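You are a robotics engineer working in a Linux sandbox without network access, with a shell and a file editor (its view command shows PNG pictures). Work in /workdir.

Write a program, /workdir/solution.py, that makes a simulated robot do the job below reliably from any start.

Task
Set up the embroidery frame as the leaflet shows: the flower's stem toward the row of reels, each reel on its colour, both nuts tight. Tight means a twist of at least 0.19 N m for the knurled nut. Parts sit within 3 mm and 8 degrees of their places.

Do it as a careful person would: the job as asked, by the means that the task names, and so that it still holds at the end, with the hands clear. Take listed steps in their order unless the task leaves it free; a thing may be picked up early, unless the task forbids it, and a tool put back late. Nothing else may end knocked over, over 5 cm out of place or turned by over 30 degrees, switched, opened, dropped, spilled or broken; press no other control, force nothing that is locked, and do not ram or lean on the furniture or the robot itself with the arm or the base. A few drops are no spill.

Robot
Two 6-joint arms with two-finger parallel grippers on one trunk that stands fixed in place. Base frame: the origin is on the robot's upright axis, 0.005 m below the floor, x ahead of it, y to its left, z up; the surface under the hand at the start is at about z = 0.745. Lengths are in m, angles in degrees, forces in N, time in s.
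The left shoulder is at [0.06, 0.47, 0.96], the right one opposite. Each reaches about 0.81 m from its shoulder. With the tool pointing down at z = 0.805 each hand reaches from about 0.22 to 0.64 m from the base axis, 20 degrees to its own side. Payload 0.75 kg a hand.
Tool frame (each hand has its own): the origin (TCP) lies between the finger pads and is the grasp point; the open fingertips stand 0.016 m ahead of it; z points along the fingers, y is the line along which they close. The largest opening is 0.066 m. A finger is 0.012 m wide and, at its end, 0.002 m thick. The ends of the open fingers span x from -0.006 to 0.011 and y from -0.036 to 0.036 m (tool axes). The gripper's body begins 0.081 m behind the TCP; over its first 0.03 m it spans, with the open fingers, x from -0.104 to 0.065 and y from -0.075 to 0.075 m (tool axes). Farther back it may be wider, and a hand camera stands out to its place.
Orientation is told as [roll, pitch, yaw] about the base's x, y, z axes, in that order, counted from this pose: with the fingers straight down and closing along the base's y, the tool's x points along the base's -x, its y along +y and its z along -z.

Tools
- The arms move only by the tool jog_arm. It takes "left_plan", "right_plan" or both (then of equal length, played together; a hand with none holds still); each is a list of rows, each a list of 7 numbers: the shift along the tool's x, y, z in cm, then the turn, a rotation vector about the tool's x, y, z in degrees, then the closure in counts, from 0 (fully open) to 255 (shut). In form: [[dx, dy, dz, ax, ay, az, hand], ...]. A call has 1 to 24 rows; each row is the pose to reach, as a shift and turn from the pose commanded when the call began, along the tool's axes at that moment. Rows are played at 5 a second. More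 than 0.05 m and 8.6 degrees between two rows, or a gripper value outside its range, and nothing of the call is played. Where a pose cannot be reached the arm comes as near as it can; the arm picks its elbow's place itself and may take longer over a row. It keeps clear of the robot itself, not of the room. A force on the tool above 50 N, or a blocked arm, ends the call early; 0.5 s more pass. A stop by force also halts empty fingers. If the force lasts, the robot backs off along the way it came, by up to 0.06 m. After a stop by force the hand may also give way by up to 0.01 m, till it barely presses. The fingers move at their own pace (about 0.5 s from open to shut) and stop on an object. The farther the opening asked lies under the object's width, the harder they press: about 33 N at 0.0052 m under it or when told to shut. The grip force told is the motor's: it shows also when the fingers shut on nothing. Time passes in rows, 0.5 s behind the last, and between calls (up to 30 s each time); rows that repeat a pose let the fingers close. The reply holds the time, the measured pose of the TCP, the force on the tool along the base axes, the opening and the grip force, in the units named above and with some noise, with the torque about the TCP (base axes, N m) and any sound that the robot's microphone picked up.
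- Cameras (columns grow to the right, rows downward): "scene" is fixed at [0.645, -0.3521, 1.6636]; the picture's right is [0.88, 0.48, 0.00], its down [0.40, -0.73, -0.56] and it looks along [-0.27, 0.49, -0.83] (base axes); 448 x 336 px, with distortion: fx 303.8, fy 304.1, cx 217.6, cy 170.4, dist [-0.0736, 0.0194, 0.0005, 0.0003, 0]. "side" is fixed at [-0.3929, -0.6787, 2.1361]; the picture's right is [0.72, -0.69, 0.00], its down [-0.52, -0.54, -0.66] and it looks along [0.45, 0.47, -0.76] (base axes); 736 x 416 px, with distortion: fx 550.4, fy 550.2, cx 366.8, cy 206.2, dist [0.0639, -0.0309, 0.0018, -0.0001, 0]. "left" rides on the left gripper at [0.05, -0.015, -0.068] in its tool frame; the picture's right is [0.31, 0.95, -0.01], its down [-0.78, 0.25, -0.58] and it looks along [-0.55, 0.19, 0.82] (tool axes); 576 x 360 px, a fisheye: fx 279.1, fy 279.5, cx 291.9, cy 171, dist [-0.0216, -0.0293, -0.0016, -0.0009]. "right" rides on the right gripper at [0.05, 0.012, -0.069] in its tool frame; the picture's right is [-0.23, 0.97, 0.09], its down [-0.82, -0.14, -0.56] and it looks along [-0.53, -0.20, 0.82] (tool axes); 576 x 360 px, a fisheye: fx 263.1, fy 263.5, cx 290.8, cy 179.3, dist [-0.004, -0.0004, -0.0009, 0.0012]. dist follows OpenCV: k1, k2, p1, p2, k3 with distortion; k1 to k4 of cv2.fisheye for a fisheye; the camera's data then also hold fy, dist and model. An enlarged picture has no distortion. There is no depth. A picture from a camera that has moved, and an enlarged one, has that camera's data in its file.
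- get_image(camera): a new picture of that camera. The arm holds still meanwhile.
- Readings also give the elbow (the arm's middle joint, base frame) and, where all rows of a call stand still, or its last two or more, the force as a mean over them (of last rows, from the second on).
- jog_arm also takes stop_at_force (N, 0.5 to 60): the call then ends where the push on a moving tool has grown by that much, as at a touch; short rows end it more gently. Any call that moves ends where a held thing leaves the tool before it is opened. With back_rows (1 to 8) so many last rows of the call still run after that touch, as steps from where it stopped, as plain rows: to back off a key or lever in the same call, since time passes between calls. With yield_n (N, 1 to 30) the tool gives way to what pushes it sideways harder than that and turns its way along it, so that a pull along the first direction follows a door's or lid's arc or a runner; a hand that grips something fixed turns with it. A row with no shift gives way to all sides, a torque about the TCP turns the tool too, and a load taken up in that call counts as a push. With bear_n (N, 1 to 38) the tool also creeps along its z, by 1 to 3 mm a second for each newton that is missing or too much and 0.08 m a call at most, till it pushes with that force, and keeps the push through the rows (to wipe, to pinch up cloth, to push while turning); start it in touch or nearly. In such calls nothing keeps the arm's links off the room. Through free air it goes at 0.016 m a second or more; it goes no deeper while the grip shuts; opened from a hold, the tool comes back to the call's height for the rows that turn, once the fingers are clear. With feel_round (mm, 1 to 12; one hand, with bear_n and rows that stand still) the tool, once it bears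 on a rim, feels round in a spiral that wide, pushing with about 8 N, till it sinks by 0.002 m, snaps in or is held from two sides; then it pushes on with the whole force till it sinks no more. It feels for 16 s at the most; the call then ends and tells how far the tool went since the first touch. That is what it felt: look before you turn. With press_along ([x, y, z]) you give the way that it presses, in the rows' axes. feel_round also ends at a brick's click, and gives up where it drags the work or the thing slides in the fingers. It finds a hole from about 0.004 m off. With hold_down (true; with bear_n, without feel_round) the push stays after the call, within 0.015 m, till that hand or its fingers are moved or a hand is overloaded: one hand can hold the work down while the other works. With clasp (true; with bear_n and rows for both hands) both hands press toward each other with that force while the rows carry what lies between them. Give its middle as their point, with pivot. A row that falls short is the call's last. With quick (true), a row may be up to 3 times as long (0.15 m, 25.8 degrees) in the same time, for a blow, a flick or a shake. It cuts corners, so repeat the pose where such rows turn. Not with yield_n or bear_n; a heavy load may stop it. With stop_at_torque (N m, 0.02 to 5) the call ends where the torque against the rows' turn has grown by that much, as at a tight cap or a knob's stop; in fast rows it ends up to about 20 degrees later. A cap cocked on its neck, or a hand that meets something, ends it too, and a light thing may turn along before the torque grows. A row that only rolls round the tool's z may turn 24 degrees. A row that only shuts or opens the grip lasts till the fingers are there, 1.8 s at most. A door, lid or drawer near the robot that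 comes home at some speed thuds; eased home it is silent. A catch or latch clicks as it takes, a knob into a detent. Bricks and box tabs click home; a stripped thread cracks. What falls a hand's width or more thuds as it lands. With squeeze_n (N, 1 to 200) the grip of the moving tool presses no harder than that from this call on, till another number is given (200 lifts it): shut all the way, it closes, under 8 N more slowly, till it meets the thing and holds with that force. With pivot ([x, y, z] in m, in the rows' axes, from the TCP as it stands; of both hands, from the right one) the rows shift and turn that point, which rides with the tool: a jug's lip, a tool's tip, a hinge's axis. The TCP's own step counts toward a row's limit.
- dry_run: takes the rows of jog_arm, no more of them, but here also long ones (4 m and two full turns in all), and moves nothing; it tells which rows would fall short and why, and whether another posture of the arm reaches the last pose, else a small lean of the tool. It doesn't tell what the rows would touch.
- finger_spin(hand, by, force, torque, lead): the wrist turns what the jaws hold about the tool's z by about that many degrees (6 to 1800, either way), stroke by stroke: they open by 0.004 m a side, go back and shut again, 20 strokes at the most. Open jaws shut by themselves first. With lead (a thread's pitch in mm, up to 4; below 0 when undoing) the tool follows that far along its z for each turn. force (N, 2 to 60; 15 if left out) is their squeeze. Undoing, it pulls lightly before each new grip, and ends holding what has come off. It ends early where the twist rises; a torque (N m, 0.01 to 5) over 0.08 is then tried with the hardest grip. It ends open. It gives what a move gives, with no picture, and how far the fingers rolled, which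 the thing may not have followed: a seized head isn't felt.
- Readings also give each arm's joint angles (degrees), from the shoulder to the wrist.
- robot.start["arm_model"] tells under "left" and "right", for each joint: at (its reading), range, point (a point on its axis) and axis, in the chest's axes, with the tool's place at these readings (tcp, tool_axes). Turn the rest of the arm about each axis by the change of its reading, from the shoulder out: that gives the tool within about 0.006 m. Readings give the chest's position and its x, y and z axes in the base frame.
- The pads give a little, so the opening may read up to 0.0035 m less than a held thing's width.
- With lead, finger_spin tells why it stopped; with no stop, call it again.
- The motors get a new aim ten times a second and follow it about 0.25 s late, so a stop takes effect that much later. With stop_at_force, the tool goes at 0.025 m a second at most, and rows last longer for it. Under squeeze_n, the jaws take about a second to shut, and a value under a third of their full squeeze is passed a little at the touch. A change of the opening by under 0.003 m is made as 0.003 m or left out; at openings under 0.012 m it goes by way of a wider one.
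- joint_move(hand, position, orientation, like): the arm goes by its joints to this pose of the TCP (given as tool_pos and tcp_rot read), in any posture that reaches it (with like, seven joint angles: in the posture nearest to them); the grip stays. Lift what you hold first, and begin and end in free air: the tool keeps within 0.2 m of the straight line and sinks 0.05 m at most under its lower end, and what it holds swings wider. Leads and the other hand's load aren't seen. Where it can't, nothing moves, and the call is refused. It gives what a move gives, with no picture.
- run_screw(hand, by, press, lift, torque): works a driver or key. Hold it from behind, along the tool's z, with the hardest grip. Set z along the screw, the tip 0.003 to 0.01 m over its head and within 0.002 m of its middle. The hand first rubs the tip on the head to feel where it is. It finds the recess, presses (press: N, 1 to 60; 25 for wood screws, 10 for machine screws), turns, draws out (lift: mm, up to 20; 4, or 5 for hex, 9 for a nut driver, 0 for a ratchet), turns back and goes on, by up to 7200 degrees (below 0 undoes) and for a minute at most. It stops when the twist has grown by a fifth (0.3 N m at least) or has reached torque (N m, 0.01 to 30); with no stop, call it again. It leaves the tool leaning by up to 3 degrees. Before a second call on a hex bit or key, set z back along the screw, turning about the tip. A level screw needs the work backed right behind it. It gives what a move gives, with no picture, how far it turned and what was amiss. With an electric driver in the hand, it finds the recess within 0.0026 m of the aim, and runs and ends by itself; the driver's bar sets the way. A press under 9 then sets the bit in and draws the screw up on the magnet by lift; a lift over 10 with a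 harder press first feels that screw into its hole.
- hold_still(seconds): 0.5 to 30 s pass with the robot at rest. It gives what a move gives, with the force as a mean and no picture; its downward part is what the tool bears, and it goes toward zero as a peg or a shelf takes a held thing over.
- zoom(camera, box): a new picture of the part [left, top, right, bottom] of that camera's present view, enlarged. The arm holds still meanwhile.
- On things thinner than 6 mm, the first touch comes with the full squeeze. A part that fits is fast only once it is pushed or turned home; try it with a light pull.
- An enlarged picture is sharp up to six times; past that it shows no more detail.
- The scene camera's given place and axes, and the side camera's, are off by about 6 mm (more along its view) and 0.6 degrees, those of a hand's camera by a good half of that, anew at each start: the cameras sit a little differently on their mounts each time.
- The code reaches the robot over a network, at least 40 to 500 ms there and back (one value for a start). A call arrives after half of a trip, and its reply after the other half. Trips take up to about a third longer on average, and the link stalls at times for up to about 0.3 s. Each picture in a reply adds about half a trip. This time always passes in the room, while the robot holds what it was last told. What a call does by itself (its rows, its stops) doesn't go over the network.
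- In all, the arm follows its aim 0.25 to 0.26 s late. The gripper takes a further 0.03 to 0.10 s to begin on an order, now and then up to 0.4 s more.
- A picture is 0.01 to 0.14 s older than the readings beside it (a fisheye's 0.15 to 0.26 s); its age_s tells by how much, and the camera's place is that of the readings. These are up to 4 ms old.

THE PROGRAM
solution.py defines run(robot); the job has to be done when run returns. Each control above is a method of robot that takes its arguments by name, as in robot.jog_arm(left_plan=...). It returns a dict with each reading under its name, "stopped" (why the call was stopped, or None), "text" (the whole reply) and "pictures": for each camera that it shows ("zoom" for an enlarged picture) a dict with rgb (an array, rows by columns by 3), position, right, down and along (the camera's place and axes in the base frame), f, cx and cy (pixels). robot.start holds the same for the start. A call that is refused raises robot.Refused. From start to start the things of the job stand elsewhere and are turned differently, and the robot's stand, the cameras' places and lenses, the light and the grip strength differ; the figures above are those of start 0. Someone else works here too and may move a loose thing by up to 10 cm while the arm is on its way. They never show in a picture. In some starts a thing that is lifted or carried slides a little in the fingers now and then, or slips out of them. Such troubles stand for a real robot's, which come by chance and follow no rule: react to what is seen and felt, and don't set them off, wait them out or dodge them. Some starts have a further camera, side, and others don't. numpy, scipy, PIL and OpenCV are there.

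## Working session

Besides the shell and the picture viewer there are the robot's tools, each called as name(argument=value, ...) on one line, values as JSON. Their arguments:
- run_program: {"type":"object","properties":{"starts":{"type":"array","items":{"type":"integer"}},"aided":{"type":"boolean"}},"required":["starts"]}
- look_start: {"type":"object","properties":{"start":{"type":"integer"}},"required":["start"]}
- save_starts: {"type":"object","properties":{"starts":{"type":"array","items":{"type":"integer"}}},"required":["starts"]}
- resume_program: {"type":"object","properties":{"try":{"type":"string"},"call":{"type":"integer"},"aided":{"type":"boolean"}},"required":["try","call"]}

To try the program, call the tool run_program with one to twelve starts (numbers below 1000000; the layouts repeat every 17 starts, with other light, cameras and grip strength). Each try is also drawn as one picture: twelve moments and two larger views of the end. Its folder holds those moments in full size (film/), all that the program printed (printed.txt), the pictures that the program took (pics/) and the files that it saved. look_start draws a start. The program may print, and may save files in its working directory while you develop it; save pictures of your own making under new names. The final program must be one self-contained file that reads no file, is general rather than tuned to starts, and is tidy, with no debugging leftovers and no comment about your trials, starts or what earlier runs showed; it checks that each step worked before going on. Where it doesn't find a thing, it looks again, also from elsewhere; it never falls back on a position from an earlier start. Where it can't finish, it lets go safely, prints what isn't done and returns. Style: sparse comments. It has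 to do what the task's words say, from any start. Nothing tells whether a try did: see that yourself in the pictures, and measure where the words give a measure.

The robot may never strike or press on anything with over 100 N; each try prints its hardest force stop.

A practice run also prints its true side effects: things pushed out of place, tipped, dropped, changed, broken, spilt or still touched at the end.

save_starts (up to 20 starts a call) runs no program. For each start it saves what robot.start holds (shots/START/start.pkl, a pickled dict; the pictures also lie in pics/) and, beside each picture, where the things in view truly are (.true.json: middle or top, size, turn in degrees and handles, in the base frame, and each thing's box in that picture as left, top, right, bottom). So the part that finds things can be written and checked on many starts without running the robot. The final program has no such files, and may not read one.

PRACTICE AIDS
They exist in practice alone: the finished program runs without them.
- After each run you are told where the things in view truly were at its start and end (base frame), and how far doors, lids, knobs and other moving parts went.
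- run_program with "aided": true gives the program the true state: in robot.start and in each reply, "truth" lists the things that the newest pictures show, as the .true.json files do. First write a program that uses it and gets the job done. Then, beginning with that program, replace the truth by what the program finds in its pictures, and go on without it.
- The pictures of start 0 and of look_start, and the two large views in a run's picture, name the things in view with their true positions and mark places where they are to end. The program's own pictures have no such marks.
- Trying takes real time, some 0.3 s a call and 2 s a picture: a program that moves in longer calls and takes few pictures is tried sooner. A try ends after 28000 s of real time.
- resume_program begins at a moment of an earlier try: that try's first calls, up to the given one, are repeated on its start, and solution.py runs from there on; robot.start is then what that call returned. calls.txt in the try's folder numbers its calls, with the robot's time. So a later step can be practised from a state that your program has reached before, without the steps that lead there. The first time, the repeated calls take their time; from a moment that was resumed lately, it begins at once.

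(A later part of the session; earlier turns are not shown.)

View /workdir/pics/plot.png

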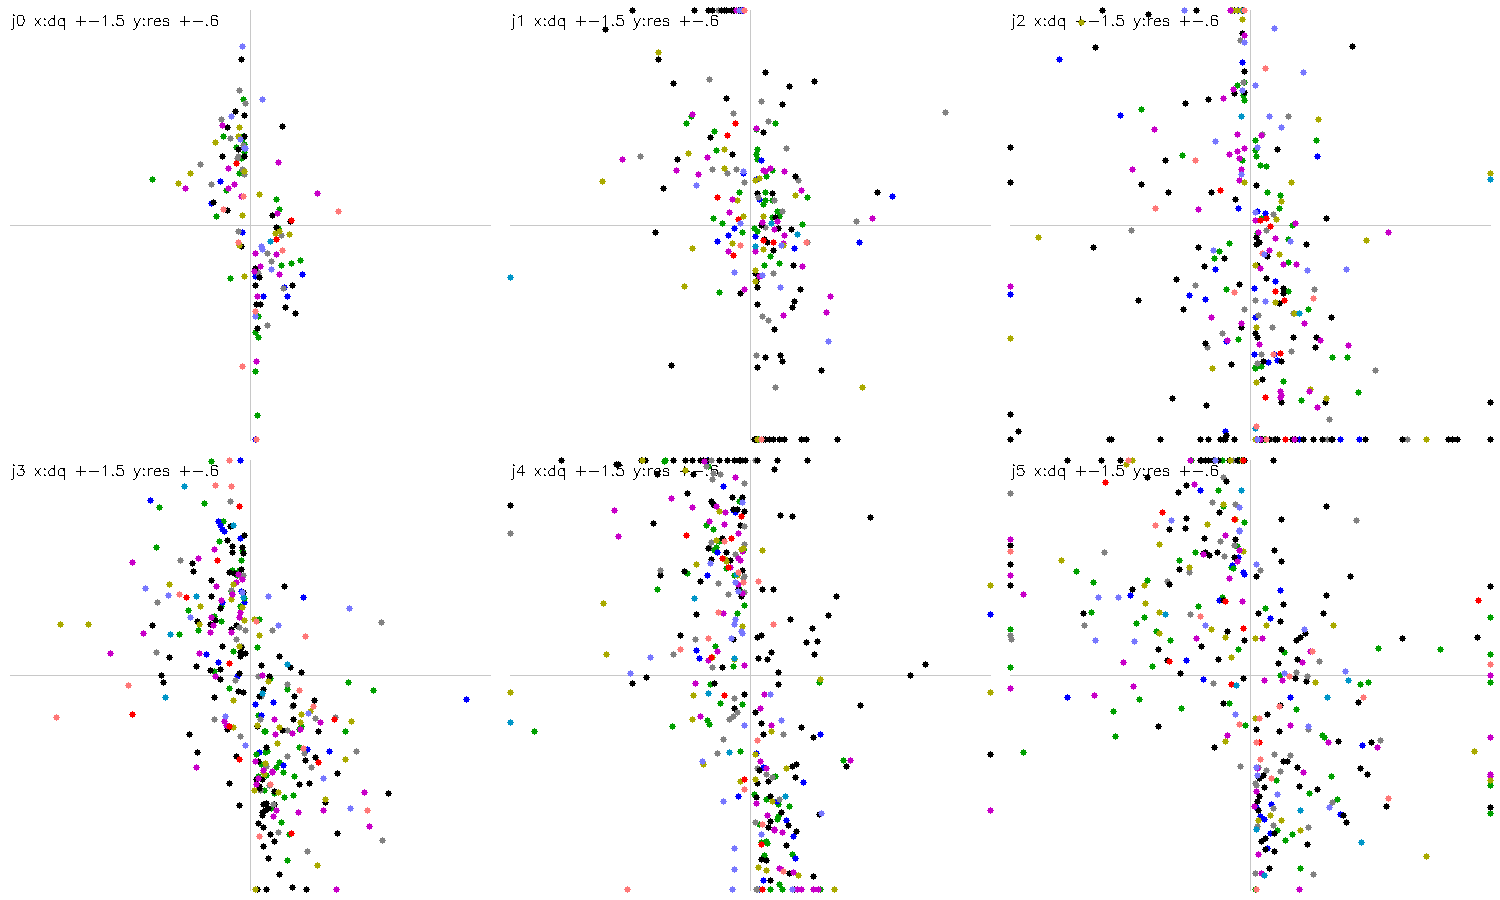

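```bash
cd /workdir && wc -l src/*.py *.py && cat src/a_geom.py src/b_solids.py src/c_shapes.py
```

```text
   193 src/a_geom.py
   125 src/b_solids.py
    74 src/c_shapes.py
    77 src/d_track.py
   263 src/e_world.py
   176 src/f_find.py
   191 src/g_arm.py
   232 src/h_plan.py
   111 src/i_scout.py
   256 src/j_job.py
    16 ov.py
    32 ov2.py
  1825 solution.py
    19 t.py
    28 t2.py
  3618 total
"""Assembles the embroidery frame: reels, pincushion, posts, cradle, hoop, clamp ring, nuts.

Solid models of the parts and fingers are fitted to the edges in every picture. One Kalman
filter holds the parts' poses together with the errors of the arms and cameras.
"""
import collections
import contextlib
import functools
import itertools

import cv2
import numpy as np
from scipy.spatial.transform import Rotation

DEG = np.pi / 180
MM = 1e-3
HANDS = ('left', 'right')
UP = np.array([0., 0., 1.])
DOWN = np.diag([-1., 1., -1.])


# ---------------------------------------------------------------- geometry

def rot_z(a):
    c, s = np.cos(a), np.sin(a)
    return np.array([[c, -s, 0], [s, c, 0], [0, 0, 1.]])


def rot_y(a):
    c, s = np.cos(a), np.sin(a)
    return np.array([[c, 0, s], [0, 1., 0], [-s, 0, c]])


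def rot(vector):
    return cv2.Rodrigues(np.array(vector, float))[0]


def rotvec(R):
    return Rotation.from_matrix(R).as_rotvec()


def pose(p=(0, 0, 0), R=None):
    T = np.eye(4)
    T[:3, 3] = p
    if R is not None:
        T[:3, :3] = R
    return T


def twist(v):
    return pose(v[:3], rot(v[3:]))


def inverse(T):
    return pose(-T[:3, :3].T @ T[:3, 3], T[:3, :3].T)


def apply(T, points):
    return np.asarray(points, float) @ T[:3, :3].T + T[:3, 3]


def raised(T, height):
    return pose(UP * height) @ T


def turned(T, point, angle):
    """A pose turned about the upright through a point."""
    return pose(point, rot_z(angle)) @ pose(-point) @ T


def heading(T):
    return np.arctan2(T[1, 0], T[0, 0])


def lean(T):
    return np.arccos(np.clip(T[2, 2], -1, 1))


def wrap(a, period=2 * np.pi):
    return (a + period / 2) % period - period / 2


def norm(v):
    return np.linalg.norm(v, axis=-1)


def unit(v):
    return v / (norm(v)[..., None] + 1e-12)


def lattice(low, high, step):
    return np.stack(np.meshgrid(*(np.arange(a, b, step) for a, b in zip(low, high))), -1).astype(float)


def circle(radius, count):
    a = np.arange(count) * 2 * np.pi / count
    return radius * np.c_[np.cos(a), np.sin(a)]


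def level(points, z):
    return np.concatenate([points, np.full_like(points[..., :1], z)], -1)


# ---------------------------------------------------------------- kinematics

SHOULDER = {'left': np.array([.06, .47, .96]), 'right': np.array([.06, -.47, .96])}
UPPER_ARM = np.array([.06, 0, .3])
FOREARM, HAND_LENGTH = .2997, .1998


def chain(hand, q):
    """Points on the six joint axes, the axes, and the tool's pose."""
    R0 = rot_z(q[0])
    R2 = R0 @ rot_y(q[1] + q[2])
    R3 = R2 @ rot_z(q[3])
    R5 = R3 @ rot_y(q[4]) @ rot_z(q[5])
    shoulder = SHOULDER[hand]
    elbow = shoulder + R0 @ rot_y(q[1]) @ UPPER_ARM
    wrist = elbow + R2[:, 2] * FOREARM
    return ((shoulder, shoulder, elbow, wrist, wrist, wrist),
            (UP, R0[:, 1], R0[:, 1], R2[:, 2], R3[:, 1], R5[:, 2]),
            pose(wrist + R5[:, 2] * HAND_LENGTH, R5))


def forward(hand, q):
    return chain(hand, q)[2]


def joints_for(hand, T):
    """Elbow-up joint angles; a pose out of reach gives the stretched arm."""
    w = T[:3, 3] - T[:3, 2] * HAND_LENGTH - SHOULDER[hand]
    a, b, kink = np.hypot(*UPPER_ARM[::2]), FOREARM, np.arctan2(*UPPER_ARM[::2])
    bend = np.arccos(np.clip((w @ w - a * a - b * b) / (2 * a * b), -1, 1))
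    q0 = np.arctan2(w[1], w[0])
    q1 = np.arctan2(np.hypot(w[0], w[1]), w[2]) - np.arctan2(b * np.sin(bend), a + b * np.cos(bend)) - kink
    q2 = bend + kink
    M = (rot_z(q0) @ rot_y(q1 + q2)).T @ T[:3, :3]
    return np.array([q0, q1, q2, np.arctan2(M[1, 2], M[0, 2]), np.arccos(np.clip(M[2, 2], -1, 1)),
                     np.arctan2(M[2, 1], -M[2, 0])])


# ---------------------------------------------------------------- pictures

class Shot:
    def __init__(self, camera, data):
        self.camera = camera
        self.rgb = np.ascontiguousarray(data['rgb'])
        self.soft = cv2.GaussianBlur(self.rgb.astype(np.float32), (0, 0), .7)
        self.size = np.array(self.rgb.shape[1::-1])
        self.focal = np.array([data['f'], data.get('fy', data['f'])], float)
        self.centre = np.array([data['cx'], data['cy']], float)
        self.model, self.dist = data.get('model'), data.get('dist')
        u, _, vt = np.linalg.svd(np.array([data['right'], data['down'], data['along']], float).T)
        self.told = pose(data['position'], u @ vt)

    def project(self, P):
        k = self.dist
        if self.model == 'fisheye':
            r = np.hypot(P[..., 0], P[..., 1]) + 1e-12
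            t = np.arctan2(r, P[..., 2])
            t2 = np.minimum(t, 1.15) ** 2
            u = P[..., :2] * (t * (1 + t2 * (k[0] + t2 * (k[1] + t2 * (k[2] + t2 * k[3])))) / r)[..., None]
        else:
            u = P[..., :2] / np.maximum(P[..., 2:], 1e-3)
            if self.model:
                r2 = np.minimum((u * u).sum(-1, keepdims=True), 1.3)
                u = u * (1 + r2 * (k[0] + r2 * k[1]))
        return u * self.focal + self.centre

    def rays(self, pixels):
        u = (np.asarray(pixels, float) - self.centre) / self.focal
        seen = norm(u)[..., None] + 1e-12
        r, k = seen, self.dist
        if self.model:
            for _ in range(8):
                r2 = np.minimum(r * r, 1.3)
                high = r2 * (k[2] + r2 * k[3]) if self.model == 'fisheye' else 0
                r = seen / (1 + r2 * (k[0] + r2 * (k[1] + high)))
        t = r if self.model == 'fisheye' else np.arctan(r)
        return np.concatenate([u / seen * np.sin(t), np.cos(t)], -1)

    def shows(self, P, margin=3):
        u = self.project(P)
        inside = (u > margin).all(-1) & (u < self.size - 1 - margin).all(-1) & (P[..., 2] > 0)
        if self.model == 'fisheye':
            inside &= norm(u - self.size / 2) < self.size[0] / 2 - 12 - margin
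        return inside

    def sample(self, pixels):
        return cv2.remap(self.soft, np.clip(pixels, -9, 3000).astype(np.float32), None, cv2.INTER_LINEAR,
                         borderMode=cv2.BORDER_REPLICATE)


# ---------------------------------------------------------------- solids

class Tube:
    """An upright cylinder, hollow if it has a bore. Sizes are given in mm."""

    def __init__(self, radius, z0, z1, top, side=None, bore=0, at=(0, 0), edges='tsb'):
        self.radius, self.bore, self.z0, self.z1 = radius * MM, bore * MM, z0 * MM, z1 * MM
        self.at, self.kinds = np.array(at) * MM, edges
        self.colours = np.array([np.multiply(top, .52) if side is None else side, top], float)
        self.middle = np.append(self.at, (self.z0 + self.z1) / 2)
        self.reach = np.hypot(self.radius, (self.z1 - self.z0) / 2)

    def _crossings(self, eye, d, radius):
        o = eye[:2] - self.at
        a, b = (d[:, :2] ** 2).sum(1) + 1e-12, d[:, :2] @ o
        square = b * b - a * (o @ o - radius * radius)
        root = np.sqrt(np.abs(square)) * np.sign(square)
        return (-b - root) / a, (-b + root) / a

    def hit(self, eye, d):
        dz = np.where(np.abs(d[:, 2]) < 1e-9, 1e-9, d[:, 2])
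        ta, tb = (self.z1 - eye[2]) / dz, (self.z0 - eye[2]) / dz
        lid = np.minimum(ta, tb)
        enter, leave = self._crossings(eye, d, self.radius)
        enter, leave = np.maximum(enter, lid), np.minimum(leave, np.maximum(ta, tb))
        if self.bore:
            near, far = self._crossings(eye, d, self.bore)
            enter = np.where((near < enter) & (enter < far), far, enter)
        return np.where((enter < leave) & (enter > 0), enter, np.inf), enter == lid

    def edges(self, eye, spacing):
        for radius in filter(None, (self.radius, self.bore)):
            for kind, z in (('t', self.z1), ('b', self.z0)):
                if kind in self.kinds:
                    a = np.linspace(0, 2 * np.pi, int(np.clip(2 * np.pi * radius / spacing, 10, 110)), endpoint=False)
                    c, s = np.cos(a), np.sin(a)
                    yield np.c_[self.at + radius * np.c_[c, s], z + 0 * a], np.c_[-s, c, 0 * a]
        o = eye[:2] - self.at
        if 's' in self.kinds and norm(o) > 1.3 * self.radius:
            n = int(np.clip((self.z1 - self.z0) * norm(o) / norm(eye - self.middle) / spacing, 1, 30))
            z = self.z0 + (np.arange(n) + .5) / n * (self.z1 - self.z0)
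            for sign in (-1, 1):
                a = np.arctan2(o[1], o[0]) + sign * np.arccos(self.radius / norm(o))
                rim = self.at + self.radius * np.array([np.cos(a), np.sin(a)])
                yield np.c_[np.tile(rim, (n, 1)), z], np.tile(UP, (n, 1))

    def distance(self, P):
        r = norm(P[..., :2] - self.at)
        aside = np.maximum(r - self.radius, self.bore - r) if self.bore else r - self.radius
        return np.maximum(aside, np.maximum(P[..., 2] - self.z1, self.z0 - P[..., 2]))

    def skin(self, spacing):
        rim = self.at + circle(self.radius, int(2 * np.pi * self.radius / spacing) + 3)
        return np.vstack([level(rim, self.z0), level(rim, self.z1)])


class Dome(Tube):
    """The spheroid within a cylinder."""

    def _rounded(self, eye):
        axes = np.array([self.radius, self.radius, (self.z1 - self.z0) / 2])
        return axes, (eye - self.middle) / axes

    def hit(self, eye, d):
        axes, o = self._rounded(eye)
        a, b = ((d / axes) ** 2).sum(1), d / axes @ o
        square = b * b - a * (o @ o - 1)
        return np.where((square > 0) & (b < 0), (-b - np.sqrt(np.abs(square))) / a, np.inf), square > 0

    def edges(self, eye, spacing):
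        axes, o = self._rounded(eye)
        across = np.linalg.svd(o[None])[2][1:]
        ring = circle(1, int(np.clip(2 * np.pi * self.radius / spacing, 10, 110)))
        yield (self.middle + (o / (o @ o) + ring @ across * np.sqrt(abs(1 - 1 / (o @ o)))) * axes,
               unit(ring[:, ::-1] * [-1, 1] @ across * axes))


class Block:
    """The solid between two rectangles (x0, x1, y0, y1, z), in mm."""
    FACES = ((4, 5, 6), (0, 1, 2), (0, 1, 5), (1, 2, 6), (2, 3, 7), (3, 0, 4))
    EDGES = {'t': ((4, 5), (5, 6), (6, 7), (7, 4)), 'b': ((0, 1), (1, 2), (2, 3), (3, 0)),
             's': ((0, 4), (1, 5), (2, 6), (3, 7))}

    def __init__(self, low, high, top, side=None, edges='tsb'):
        self.corners = np.array([(r[i], r[j], r[4]) for r in (low, high)
                                 for i, j in ((0, 2), (1, 2), (1, 3), (0, 3))]) * MM
        self.kinds = edges
        self.colours = np.array([np.multiply(top, .52) if side is None else side, top], float)
        self.middle = self.corners.mean(0)
        self.reach = norm(self.corners - self.middle).max()
        a, b, c = self.corners[np.transpose(self.FACES)]
        normals = unit(np.cross(b - a, c - a) * 1e6)
        self.normals = normals * np.sign(((a - self.middle) * normals).sum(1))[:, None]
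        self.offsets = (self.normals * a).sum(1)

    def hit(self, eye, d):
        slope = d @ self.normals.T + 1e-12
        t = (self.offsets - self.normals @ eye) / slope
        entries = np.where(slope < 0, t, -np.inf)
        enter, leave = entries.max(1), np.where(slope > 0, t, np.inf).min(1)
        return np.where((enter < leave) & (enter > 0), enter, np.inf), entries.argmax(1) == 0

    def edges(self, eye, spacing):
        for kind in self.kinds:
            for i, j in self.EDGES[kind]:
                a, b = self.corners[i], self.corners[j]
                n = int(np.clip(norm(b - a) / spacing, 1, 70))
                yield a + np.outer((np.arange(n) + .5) / n, b - a), np.tile(unit(b - a), (n, 1))

    def distance(self, P):
        return (P @ self.normals.T - self.offsets).max(-1)

    def skin(self, spacing):
        points = self.corners[[[[0, 1], [3, 2]], [[4, 5], [7, 6]]], :]
        for _ in range(3):
            points = np.linspace(*points, int(norm(points[1] - points[0]).max() / spacing) + 2, axis=2)
        outer = np.ones(points.shape[:3], bool)
        outer[1:-1, 1:-1, 1:-1] = False
        return points[outer]


def box(x0, x1, y0, y1, z0, z1, colour, **more):
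    return Block((x0, x1, y0, y1, z0), (x0, x1, y0, y1, z1), colour, **more)


# ---------------------------------------------------------------- the kit, in mm at its nominal size

MAT, WOOD, DARK, SHADED = (140, 125, 160), (213, 170, 125), (116, 82, 68), (60, 40, 34)
BRASS, STEEL, RED, WHITE = (235, 200, 90), (200, 193, 208), (178, 58, 64), (238, 228, 240)
HOLE, BLACK, PETAL = (38, 25, 20), (35, 35, 35), (228, 130, 168)
FLOSS = {'pink': (248, 150, 196), 'green': (75, 143, 100), 'yellow': (240, 193, 56)}

BOARD_TOP, PEG_TOP, THREAD_END, ROD_TOP, WELL_TOP = 24, 58, 103.7, 114.8, 31.5
RODS = ((-90, 32.7), (90, 32.7))
PEGS = ((-100, -75.4), (-55, -75.4), (-10, -75.4))
WELL, BLOOM = (75, -71.3), (0, 17)
HEIGHT = dict(base=BOARD_TOP, cushion=36.4, post=50, cradle=20.4, hoop=16, ring=10, nut=15,
              **dict.fromkeys(FLOSS, 38))
RADIUS = dict(cushion=22, post=13, cradle=74, hoop=64, ring=74, nut=13, **dict.fromkeys(FLOSS, 12.2))
LEDGE, RIM = 4, 11
PITCH, LEAD_IN = 1.25, 2.5


def base_solids(colours=()):
    solids = [box(-129.7, 129.7, -107.1, 107.1, 3.5, 22.8, WOOD),
              Tube(27, BOARD_TOP, WELL_TOP - .3, BRASS, side=(125, 85, 30), bore=23, at=WELL)]
    for at in RODS:
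        solids += [Tube(3.9, BOARD_TOP, THREAD_END, STEEL, side=(160, 120, 84), at=at, edges='s'),
                   Tube(3.9, THREAD_END, 113.2, STEEL, side=STEEL, at=at)]
    for at, colour in zip(PEGS, colours):
        solids += [spot(17.9, BOARD_TOP + .3, FLOSS[colour], at),
                   Tube(3, BOARD_TOP, PEG_TOP - 2, WOOD, side=(155, 113, 70), at=at, edges='s')]
    return solids


def spot(radius, z, colour=HOLE, at=(0, 0), edges='t'):
    return Tube(radius, z - .1, z + .05, colour, at=at, edges=edges)


def ears(start, height, colour):
    return [solid for side in (-1, 1) for solid in
            (box(side * start, side * 105.7, -13.9, 13.9, 0, height, colour), spot(4.4, height, at=(side * 90, 0)))]


def finger(side):
    return [Block((-14.3, 15.3, side * 3.65, side * 18.1, -20), (-1.6, 8.5, side * .17, side * 1.83, 15.7),
                  BLACK, side=BLACK, edges='ts'),
            Block((-13, 22, side * 4.5, side * 21, -25), (-13, 15, side * 4, side * 18, -20),
                  BLACK, side=BLACK, edges=''),
            Block((-14, 30, side * 7, side * 38, -66), (-13, 25, side * 4, side * 26, -25),
                  BLACK, side=BLACK, edges='')]


SHAPES = {
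    'base': base_solids(),
    'cushion': [Tube(21.8, 0, 20, SHADED, side=SHADED, edges='sb'), Dome(21, 3.4, 35.6, RED)],
    'post': [Tube(13, 40, 50, DARK, edges='ts'), Tube(9.5, 14, 40, DARK, edges=''),
             Tube(13, 0, 14, SHADED, side=SHADED, edges='sb'), spot(4.5, 50)],
    'cradle': [Tube(74, 0, RIM, WOOD, bore=66), Tube(67, 0, LEDGE, WOOD, bore=56.9), *ears(70.4, 20.4, WOOD)],
    'hoop': [Tube(64, 0, 15.6, WOOD, bore=56.8), Tube(58, 0, 1.5, WHITE, edges=''),
             spot(20, 1.6, PETAL, BLOOM, ''), spot(6.1, 1.7, FLOSS['yellow'], BLOOM)],
    'ring': [Tube(74, 0, 10, DARK, bore=59), *ears(68, 10, DARK)],
    'nut': [Tube(12, 14, 15, STEEL, side=(90, 80, 90), edges='t'),
            Tube(12.8, 0, 14, (100, 90, 105), side=(100, 90, 105), edges=''), spot(4.4, 15, BLACK)],
    'leaflet': [Block((-210, 210, -96.5, -94, 4.5), (-210, 210, 52.8, 55, 266.6), WHITE, side=WHITE)],
    **{name: [Tube(12.4, 35, 38, WOOD, edges='t'), Tube(11.9, 3, 35, colour, edges='s'),
              Tube(12.4, 0, 3, WOOD, edges='b'), spot(3.5, 38)] for name, colour in FLOSS.items()},
}
FINGERS = {side: finger(side) for side in (-1, 1)}
PLATFORM = [box(-300, 180, -600, 600, 770, 850, BLACK)]
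WALL = [box(-900, 900, 100, 200, 0, 900, WHITE)]
BACK = [box(610, 900, -900, 900, 0, 270, WHITE)]
LINKS = ([box(-22, 22, -25, 25, 0, 270, BLACK), box(-25, 85, -50, 50, 260, 330, BLACK),
          box(-60, 60, -60, 60, -100, 50, BLACK)],
         [box(-22, 22, -35, 35, 0, 320, BLACK)],
         [box(-25, 35, -65, 65, -115, -72, BLACK), box(-104, -25, -28, 28, -135, -81, BLACK),
          box(-30, 30, -35, 35, -215, -115, BLACK), box(35, 68, -32, 32, -100, -66, BLACK)])
```

```bash
cd /workdir && cat src/g_arm.py src/h_plan.py
```

```text
# ---------------------------------------------------------------- moving the arms

OPEN = .066


class Trouble(Exception):
    """A step did not work."""


def tool_pose(position, yaw, tilt=0.):
    """The tool pointing down, tilted toward the direction yaw, in which its camera looks."""
    return pose(position, rot_z(yaw) @ rot_y(-tilt) @ DOWN)


def beside_shoulder(hand, inward, distance, height, tilt=0., look=None):
    side = -np.sign(SHOULDER[hand][1]) * DEG
    place = SHOULDER[hand] + rot_z(side * inward)[0] * [distance, -distance, 0]
    return tool_pose([*place[:2], height], side * (inward if look is None else look), tilt * DEG)


def jacobian(hand, q, point):
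    points, axes, _ = chain(hand, q)
    return np.c_[np.cross(axes, point - np.array(points)), axes].T


def gap(A, B):
    """The shift and turn, in base axes, from pose A to pose B."""
    return np.r_[B[:3, 3] - A[:3, 3], rotvec(B[:3, :3] @ A[:3, :3].T)]


def between(A, B, step=.008):
    d = gap(A, B)
    n = int(max(norm(d[:3]) / step, norm(d[3:]) / (3 * DEG))) + 1
    return [pose(A[:3, 3] + d[:3] * k / n, rot(d[3:] * k / n) @ A[:3, :3]) for k in range(1, n + 1)]


def swing(hand, start, end, step=.028):
    length = norm(forward(hand, end)[:3, 3] - forward(hand, start)[:3, 3])
    n = int(1.3 * max(length / step, np.abs(end - start).max() / (6 * DEG))) + 1
    t = np.arange(1, n + 1) / n
    return list(start + np.outer(t - .1 * np.sin(2 * np.pi * t), end - start))


class Arm:
    """Drives one arm joint by joint, allowing for each joint's sag and friction."""
    SCATTER = np.array([.07, .1, .12, .15, .2, .22]) * DEG

    def __init__(self, rig, hand):
        self.rig, self.world, self.hand = rig, rig.world, hand
        self.command, self.synchronous, self.bias, self.opening = None, False, np.zeros(6), OPEN

    @property
    def q(self):
        return self.world.joints[self.hand]

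    @property
    def tool(self):
        return self.world.pose(self.hand)

    @property
    def width(self):
        return self.world.width[self.hand]

    def solve(self, T):
        q = joints_for(self.hand, inverse(self.world.footing(self.hand)) @ T)
        return q - self.world.bend(self.hand, q)

    def _aim(self, q, direction):
        load = gravity(self.hand, q)
        sag = np.array([0, .18, 0, 0, 0, .05]) + load * [0, .15, .062, .65, .35, 0]
        friction = np.array([.2, .55, .36, .18, .27, .28]) + np.abs(load) * [0, .072, 0, 0, 0, 0]
        return q + (direction * friction - sag) * DEG - self.bias

    def synchronise(self):
        """Gives the arm a known command near where it stands, which has to be in free air."""
        T = forward(self.hand, self._aim(self.q, 0))
        angles = Rotation.from_matrix(T[:3, :3] @ DOWN).as_euler('xyz', degrees=True)
        try:
            self.rig.call('joint_move', hand=self.hand, position=T[:3, 3].tolist(), orientation=angles.tolist())
        except self.rig.robot.Refused:
            T = T if self.command is None else self.command
        self.command, self.synchronous = T, True

    def send(self, poses, **options):
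        """Plays commanded poses; tells why they were stopped, if they were."""
        rows, last = [], self.command
        for T in poses:
            d = gap(last, T)
            rows += between(last, T, .04) if norm(d[:3]) > .048 or norm(d[3:]) > 8.4 * DEG else [T]
            last = T
        closure = float(np.clip(255 * (1 - self.opening / OPEN), 0, 255))
        for k in range(0, len(rows), 24):
            steps = [inverse(self.command) @ T for T in rows[k:k + 24]]
            plan = [[*(T[:3, 3] * 100).tolist(), *(rotvec(T[:3, :3]) / DEG).tolist(), closure] for T in steps]
            stopped = self.rig.call('jog_arm', **{self.hand + '_plan': plan}, **options)['stopped']
            if stopped:
                self.command = forward(self.hand, np.clip(self.q, self._aim(self.q, -1), self._aim(self.q, 1)))
                self.synchronous = False
                return stopped
            self.command = rows[k:k + 24][-1]
        return None

    def follow(self, path, learn=True, **options):
        last, direction, poses = self.q, np.zeros(6), []
        for q in path:
            direction = np.where(np.abs(q - last) > .01 * DEG, np.sign(q - last), direction)
            poses.append(forward(self.hand, self._aim(q, direction)))
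            last = q
        stopped = self.send(poses + poses[-1:], **options)
        if stopped and 'torque' not in stopped:
            raise Trouble(f'the {self.hand} arm was {stopped}')
        if learn and self.synchronous:
            miss = (self.q - last) * np.abs(direction)
            self.bias += .15 * miss + .7 * (miss - np.clip(miss, -2.5 * self.SCATTER, 2.5 * self.SCATTER))
            self.bias = np.clip(self.bias, -4 * DEG, 4 * DEG)
        return stopped

    def along(self, poses, sway=0., **options):
        path = np.array([self.solve(T) for T in poses]) + self.q - self.solve(self.tool)
        path[:-1, 0] += sway / norm(self.tool[:3, 3] - SHOULDER[self.hand]) * np.sin(np.arange(1, len(path)) * np.pi / 3)
        return self.follow(path, **options)

    def line(self, target, step=.008, **options):
        self.along(between(self.tool, target, step), **options)

    def grip(self, opening, **options):
        self.opening = opening
        self.send([self.command] * 2, **options)

    def nudge(self, error, point, weights, fixed=()):
        """Takes out an error of the pose about a point, with as few joints as are worth moving."""
        J, wish = weights @ jacobian(self.hand, self.q, point), weights @ error
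        noise = (J ** 2).sum(0) * self.SCATTER ** 2
        best = (np.inf, None)
        free = [j for j in range(6) if j not in fixed]
        for used in itertools.chain.from_iterable(itertools.combinations(free, n + 1) for n in range(len(free))):
            used = list(used)
            step = np.zeros(6)
            damping = np.eye(len(used)) / (5 * DEG) ** 2
            step[used] = np.linalg.solve(J[:, used].T @ J[:, used] + damping, J[:, used].T @ wish)
            cost = norm(wish - J @ step) ** 2 + .3 * noise[used].sum() + norm(step / (5 * DEG)) ** 2
            if cost < best[0]:
                best = cost, step
        self.follow([self.q + best[1]])


class Rig:
    """The robot, with every reading and picture passed on to the estimate."""

    def __init__(self, robot):
        self.robot, self.world, self.last = robot, World(), {}
        self._note(robot.start)
        self.lenses = {name: Shot(name, data) for name, data in robot.start['pictures'].items()}
        self.fixed = [name for name in ('side', 'scene') if name in self.lenses]
        for hand in HANDS:
            self.lenses[hand] = self.lenses.get(hand) or self.picture(hand)
            self.world.mount[hand] = inverse(self.world.read[hand]) @ self.lenses[hand].told
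        self.arms = {hand: Arm(self, hand) for hand in HANDS}

    def _note(self, reply):
        self.last.update(reply)
        for hand, mirror in zip(HANDS, (-1, 1)):
            if hand + '_tool_pos' in reply:
                R = Rotation.from_euler('xyz', reply[hand + '_tcp_rot'], degrees=True).as_matrix() @ DOWN
                read = pose(reply[hand + '_tool_pos'], R)
                q = np.delete(reply[hand + '_joint angles'], 2) * DEG * [mirror, 1, 1, mirror, 1, mirror]
                # The tool's reading is finer than those of the joints.
                weights = np.repeat([1 / (.05 * MM), 1 / (.03 * DEG)], 3)
                J = weights[:, None] * jacobian(hand, q, read[:3, 3])
                miss = weights * gap(forward(hand, q), read)
                q += np.linalg.solve(J.T @ J + np.eye(6) / (.06 * DEG) ** 2, J.T @ miss)
                self.world.moved(hand, read, q, reply[hand + '_gripper_width'])

    def call(self, name, **arguments):
        reply = getattr(self.robot, name)(**arguments)
        self._note(reply)
        return reply

    def picture(self, camera):
        return Shot(camera, self.call('get_image', camera=camera)['pictures'][camera])

    def close_up(self, camera, point, radius):
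        """An enlarged picture of what lies within a radius of a point."""
        lens = self.lenses[camera]
        P = apply(inverse(self.world.eye(lens)), point)
        half = np.clip(radius * lens.focal[0] / norm(P), 30, lens.size[1] / 2)
        middle = np.clip(lens.project(P), half, lens.size - half)
        corners = np.r_[middle - half, middle + half].astype(int).tolist()
        return Shot(camera, self.call('zoom', camera=camera, box=corners)['pictures']['zoom'])


# ---------------------------------------------------------------- planning

PAD = np.array([3.3, 0, 12]) * MM
CRUISE, FAR, STRETCH, NOTCH = .16, .06, .585, 7.5 * DEG
TILTS = np.array([0, 9, 18, 26, 33, 40, -9, -18, -26, -33]) * DEG
# For each kind: how high above its foot the fingertips end (mm), and into how many equal turns its places divide.
HOLDS = {'cushion': (10.5, 24), 'post': (37.5, 24), 'nut': (3, 24), **dict.fromkeys(FLOSS, (19, 24)),
         'cradle': (5.3, 2), 'ring': (1.8, 2), 'hoop': (8.6, 1)}
WALLS = {'cradle': (66, 74), 'ring': (59, 74), 'hoop': (57, 64)}

Grasp = collections.namedtuple('Grasp', 'tool width cost')
Carry = collections.namedtuple('Carry', 'cost hand grasp source goal')


def grasps(kind, scale):
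    """Ways to hold a part, as poses of the tool in the part's frame."""
    def pinch(x, angle, yaw, tip, width, cost):
        for tilt in TILTS:
            z = tip * scale + 3.7 * np.cos(tilt) + 5 * abs(np.sin(tilt))
            pad = PAD * [.25, 1, 1] if kind == 'nut' and not tilt else PAD
            tool = pose(R=rot_z(angle * DEG)) @ tool_pose([x * scale * MM, 0, z * MM], yaw * DEG, tilt) @ pose(-pad)
            yield Grasp(tool, width * scale * MM, cost + (tilt / (30 * DEG)) ** 2)

    tip = HOLDS[kind][0]
    if kind not in WALLS:
        return list(pinch(0, 0, 0, tip, 2 * RADIUS[kind], 0))
    inner, outer = WALLS[kind]
    angles = range(0, 360, 15) if kind == 'hoop' else range(30, 151, 15)
    return [grasp for angle in angles for yaw in (-90, 90)
            for grasp in pinch((inner + outer) / 2, angle, yaw, tip, outer - inner, 0)]


def turns(T, count):
    return [T @ pose(R=rot_z(2 * np.pi * k / count)) for k in range(count)]


def strain(q):
    """The cost of a posture, infinite near the joints' limits and where the arm or wrist is straight."""
    _, shoulder, elbow, forearm, wrist, roll = q / DEG
    margins = ((elbow - 32) / 30, (150 - elbow) / 15, (68 - shoulder) / 8, (wrist - 14) / 20, (121 - wrist) / 12,
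               (100 - abs(forearm)) / 60, (166 - abs(roll)) / 15)
    return np.inf if min(margins) < 0 else 1.5 * sum((1 - m) ** 2 for m in margins if m < 1) + (roll / 250) ** 2


def above(hand, T, height, stretch=STRETCH):
    """A pose higher up, drawn toward the shoulder if the arm needs that."""
    T = raised(T, height)
    wrist = T[:3, 3] - T[:3, 2] * HAND_LENGTH - SHOULDER[hand]
    T[:2, 3] -= unit(wrist[:2]) * max(0, norm(wrist[:2]) - np.sqrt(max(stretch ** 2 - wrist[2] ** 2, .04)))
    return T


@functools.lru_cache(None)
def hull(opening):
    """Points over the hand, and the room that each needs."""
    points = [solid.skin(spacing) + [0, side * opening / 2, 0]
              for side in FINGERS for solid, spacing in zip(FINGERS[side], (.008, .02, .016))]
    points = np.vstack(points + [solid.skin(.025) for solid in LINKS[2]])
    return points, MM + .11 * np.hypot(15.7 * MM - points[:, 2], .6 * points[:, 0])


def distances(obstacles, points):
    flat = points.reshape(-1, 3)
    least = np.full(len(flat), FAR)
    for solids, T, scale in obstacles:
        local = apply(inverse(T), flat) / scale
        for solid in solids:
            offset = local - solid.middle
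            near = np.flatnonzero(np.einsum('ij,ij->i', offset, offset) < (solid.reach + FAR) ** 2)
            if len(near):
                least[near] = np.minimum(least[near], solid.distance(local[near]) * scale)
    return least.reshape(points.shape[:-1])


class Planner:
    def __init__(self, world):
        self.world = world

    def obstacles(self, without=None):
        world = self.world
        bodies = [body for body in world.bodies if body.known and body is not without]
        return ([(body.solids, world.pose(body), world.size(body)) for body in bodies] + [(PLATFORM, np.eye(4), 1.)]
                + [(WALL, world.pose(body), 1.) for body in bodies if body.kind == 'leaflet'])

    def on_mat(self, points):
        cell = np.clip(np.round((points[..., :2] - AREA[0]) / CELL), 0, np.array(CELLS.shape[1::-1]) - 1).astype(int)
        return self.world.mat[cell[..., 1], cell[..., 0]]

    def crowding(self, tools, opening, obstacles):
        """The cost of each pose of the hand for coming near things, or low over what is not the mat."""
        skin, room = hull(round(opening, 3))
        points = np.array([apply(T, skin) for T in tools])
        height = points[..., 2] - self.world.table
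        free = distances(obstacles, points)
        ratio = (np.minimum(free, height) / room).min(1)
        strange = (height < .15) & (free == FAR) & ~self.on_mat(points)
        return np.where(ratio < .6, np.inf, 3 * np.maximum(1.7 - ratio, 0) ** 2) + 2 * strange.mean(1)

    def stances(self, hand, body, T, ways):
        """For each grasp, the least cost of holding a part at a place, and the turn of the part that has it."""
        options = turns(T, HOLDS[body.kind][1])
        tools = np.array(options)[None] @ np.array([grasp.tool for grasp in ways])[:, None]
        back, offset = inverse(self.world.footing(hand)), self.world.x[self.world.offset[hand]]
        lift = pose(UP * (.095 if body.kind == 'post' and T[2, 3] > self.world.table + .01 else .035))
        cost = np.array([[strain(joints_for(hand, back @ lift @ tool) - offset) for tool in row] for row in tools])
        able = np.isfinite(cost)
        if able.any():
            obstacles = self.obstacles(body) + [(body.solids, T, self.world.scale)]
            cost[able] += [strain(joints_for(hand, back @ tool) - offset) for tool in tools[able]]
            cost[able] = cost[able] / 2 + self.crowding(tools[able], ways[0].width + .012, obstacles)
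        return cost.min(1), [options[k] for k in cost.argmin(1)]

    def resting_places(self, body):
        """Free spots, on the mat or the base's board, that both arms may reach or that one reaches with ease."""
        world = self.world
        radius = RADIUS[body.kind] * MM * world.scale
        spots = level(CELLS.reshape(-1, 2), world.table)
        on_board = (np.abs(apply(inverse(world.pose(world.base)), spots)[:, :2]) < np.array([.115, .093])
                    * world.scale - radius).all(1) & (body.kind not in WALLS)
        borne = self.on_mat(spots[:, None, :2] + np.vstack([circle(radius + .015, 12), circle(radius / 2, 4)]))
        spots[on_board, 2] += BOARD_TOP * MM * world.scale
        spots = spots[on_board | (borne.mean(1) > .9)]
        column = np.vstack([level(circle(radius, int(radius / .004)), z) for z in (.008, .03, .06)])
        obstacles = [(solids[1:] if solids is world.base.solids else solids, T, scale)
                     for solids, T, scale in self.obstacles(body)]
        free = distances(obstacles, spots[:, None] + column).min(1)
        low = spots[:, 2] == world.table
        board = [(world.base.solids[:1], world.pose(world.base), world.scale)]
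        free[low] = np.minimum(free[low], distances(board, spots[low, None] + column).min(1))
        spots, free = spots[free > .012], free[free > .012]
        reach = np.array([norm(spots[:, :2] - SHOULDER[hand][:2]) for hand in HANDS])
        chosen = []
        for cost, count in ((reach.max(0), 8), (np.abs(reach.min(0) - .42), 9)):
            for k in np.argsort(cost - np.minimum(free, .035) + np.maximum(.3 - spots[:, 0], 0)):
                if len(chosen) < count and all(norm(spots[k] - other) > .035 for other in chosen):
                    chosen.append(spots[k])
        places = [T for spot in chosen for T in turns(pose(spot), 7 if body.kind in WALLS else 1)]
        skin = np.vstack([solid.skin(.01) for solid in body.solids]) * world.scale
        return [T for T in places if body.kind not in WALLS or distances(obstacles + board, apply(T, skin)).min() > .01]

    def carry(self, body, goal):
        """The next carry on a part's way to its goal: straight there, or to where it is taken anew."""
        ways = grasps(body.kind, self.world.scale)
        own = np.array([grasp.cost for grasp in ways])

        def best(starts, ends):
            totals = {hand: starts[hand][0] + ends[hand][0] + own for hand in HANDS}
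            hand = min(HANDS, key=lambda h: totals[h].min())
            k = totals[hand].argmin()
            return Carry(totals[hand][k], hand, ways[k], starts[hand][1][k], ends[hand][1][k])

        def at(T):
            return {hand: self.stances(hand, body, T, ways) for hand in HANDS}

        start, end = at(self.world.pose(body)), at(goal)
        first = best(start, end)
        cost, direct, detour = first.cost, True, 3
        for T in self.resting_places(body) if cost > detour else ():
            middle = at(T)
            leg = best(start, middle)
            total = detour + .7 * leg.cost + best(middle, end).cost
            if total < cost:
                cost, first, direct = total, leg, False
        if not np.isfinite(cost):
            raise Trouble(f'no arm can carry the {body.kind}')
        return first, direct

    def sweep(self, arm, nut, tool, sense):
        """By how many notches a hand can turn about a nut from a pose."""
        tools = [turned(tool, self.world.pose(nut)[:3, 3], sense * k * NOTCH) for k in range(42)]
        path = np.array([arm.solve(T) for T in tools])
        cost = self.crowding(tools, .038, self.obstacles()) + [strain(q) for q in path]
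        able = (cost[1:] < cost[0] + 1.5) & (np.abs(np.diff(path, axis=0)).max(1) < 2.5 * NOTCH)
        return np.argmin(np.append(able, False))

    def stroke(self, arms, nut, seat):
        """The arm, the first pose about the nut's foot, and the notches of the longest stroke on a seated nut."""
        ways, options = grasps('nut', self.world.scale), []
        with self.world.trial():
            self.world.put(nut, None, seat, np.zeros(6))
            for arm in arms:
                for grasp, cost, T in zip(ways, *self.stances(arm.hand, nut, seat, ways)):
                    if np.isfinite(cost):
                        tool = raised(T @ grasp.tool, MM)
                        back, on = (self.sweep(arm, nut, tool, sense) for sense in (1, -1))
                        first = pose(R=rot_z(back * NOTCH)) @ pose(-T[:3, 3]) @ tool
                        options.append(((back + on) / (5 + cost + grasp.cost), arm, first, back + on))
        if not any(option[0] for option in options):
            raise Trouble('no arm can turn the nut')
        return max(options, key=lambda option: option[0])[1:]

    def route(self, arm, goal, load=None):
        """A path of the joints to a pose, both at carrying height, that keeps clear of things and the other arm."""
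        world, hand = self.world, arm.hand
        other, = set(HANDS) - {hand}
        obstacles = self.obstacles(load) + [(solids, T, 1.) for solids, T in world.links(other, world.pose(other))]
        obstacles.append(([box(-20, 30, -70, 70, -70, 16, BLACK)], world.pose(other), 1.))
        skin = hull(OPEN)[0]
        if load:
            skin = np.vstack([skin] + [apply(inverse(arm.tool) @ world.pose(load), solid.skin(.02) * world.scale)
                                       for solid in load.solids])
        options = []
        for height, stretch in ((None, None), (.05, .53), (.08, .45), (.1, .38), (.18, .45)):
            vias = [arm.solve(above(hand, T, height, stretch)) for T in (arm.tool, goal)] if height else []
            stops = [arm.q] + [q for q in vias if np.isfinite(strain(q))] + [arm.solve(goal)]
            path = [q for a, b in zip(stops, stops[1:]) for q in swing(hand, a, b)]
            free = distances(obstacles, np.array([apply(world.tool_at(hand, q), skin) for q in path])).min(1)
            if free.min() >= min(.03, .8 * free[0], .8 * free[-1]) > 0:
                return path
            options.append((free.min(), path))
        free, path = max(options, key=lambda option: option[0])
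        if free < .006:
            raise Trouble(f'the {hand} arm has no free way')
        return path

    def vantage(self, arm, point, distance, aside=0., steepness=80.):
        """A pose from which the hand's camera sees a point between the fingertips."""
        camera = self.world.mount[arm.hand][:3, 3]
        sight = camera + unit(np.array([.008, 0, .016]) - camera) * distance
        toward = point - SHOULDER[arm.hand]
        options = []
        for turn, slope in itertools.product((aside, aside / 2, 0), range(35, 111, 5)):
            T = tool_pose(point, np.arctan2(toward[1], toward[0]) + turn * DEG, (63 - slope) * DEG) @ pose(-sight)
            cost = strain(arm.solve(T)) + ((slope - steepness) / 20) ** 2 + ((turn - aside) / 30) ** 2
            options.append((cost + (T[2, 3] < self.world.table + CRUISE) * 100, T))
        obstacles = self.obstacles() + [(BACK, pose(UP * self.world.table), 1.)]
        for cost, T in sorted(options, key=lambda option: option[0]):
            if cost < 100 and distances(obstacles, apply(T, hull(OPEN)[0])).min() > .04:
                return T
        return None
```

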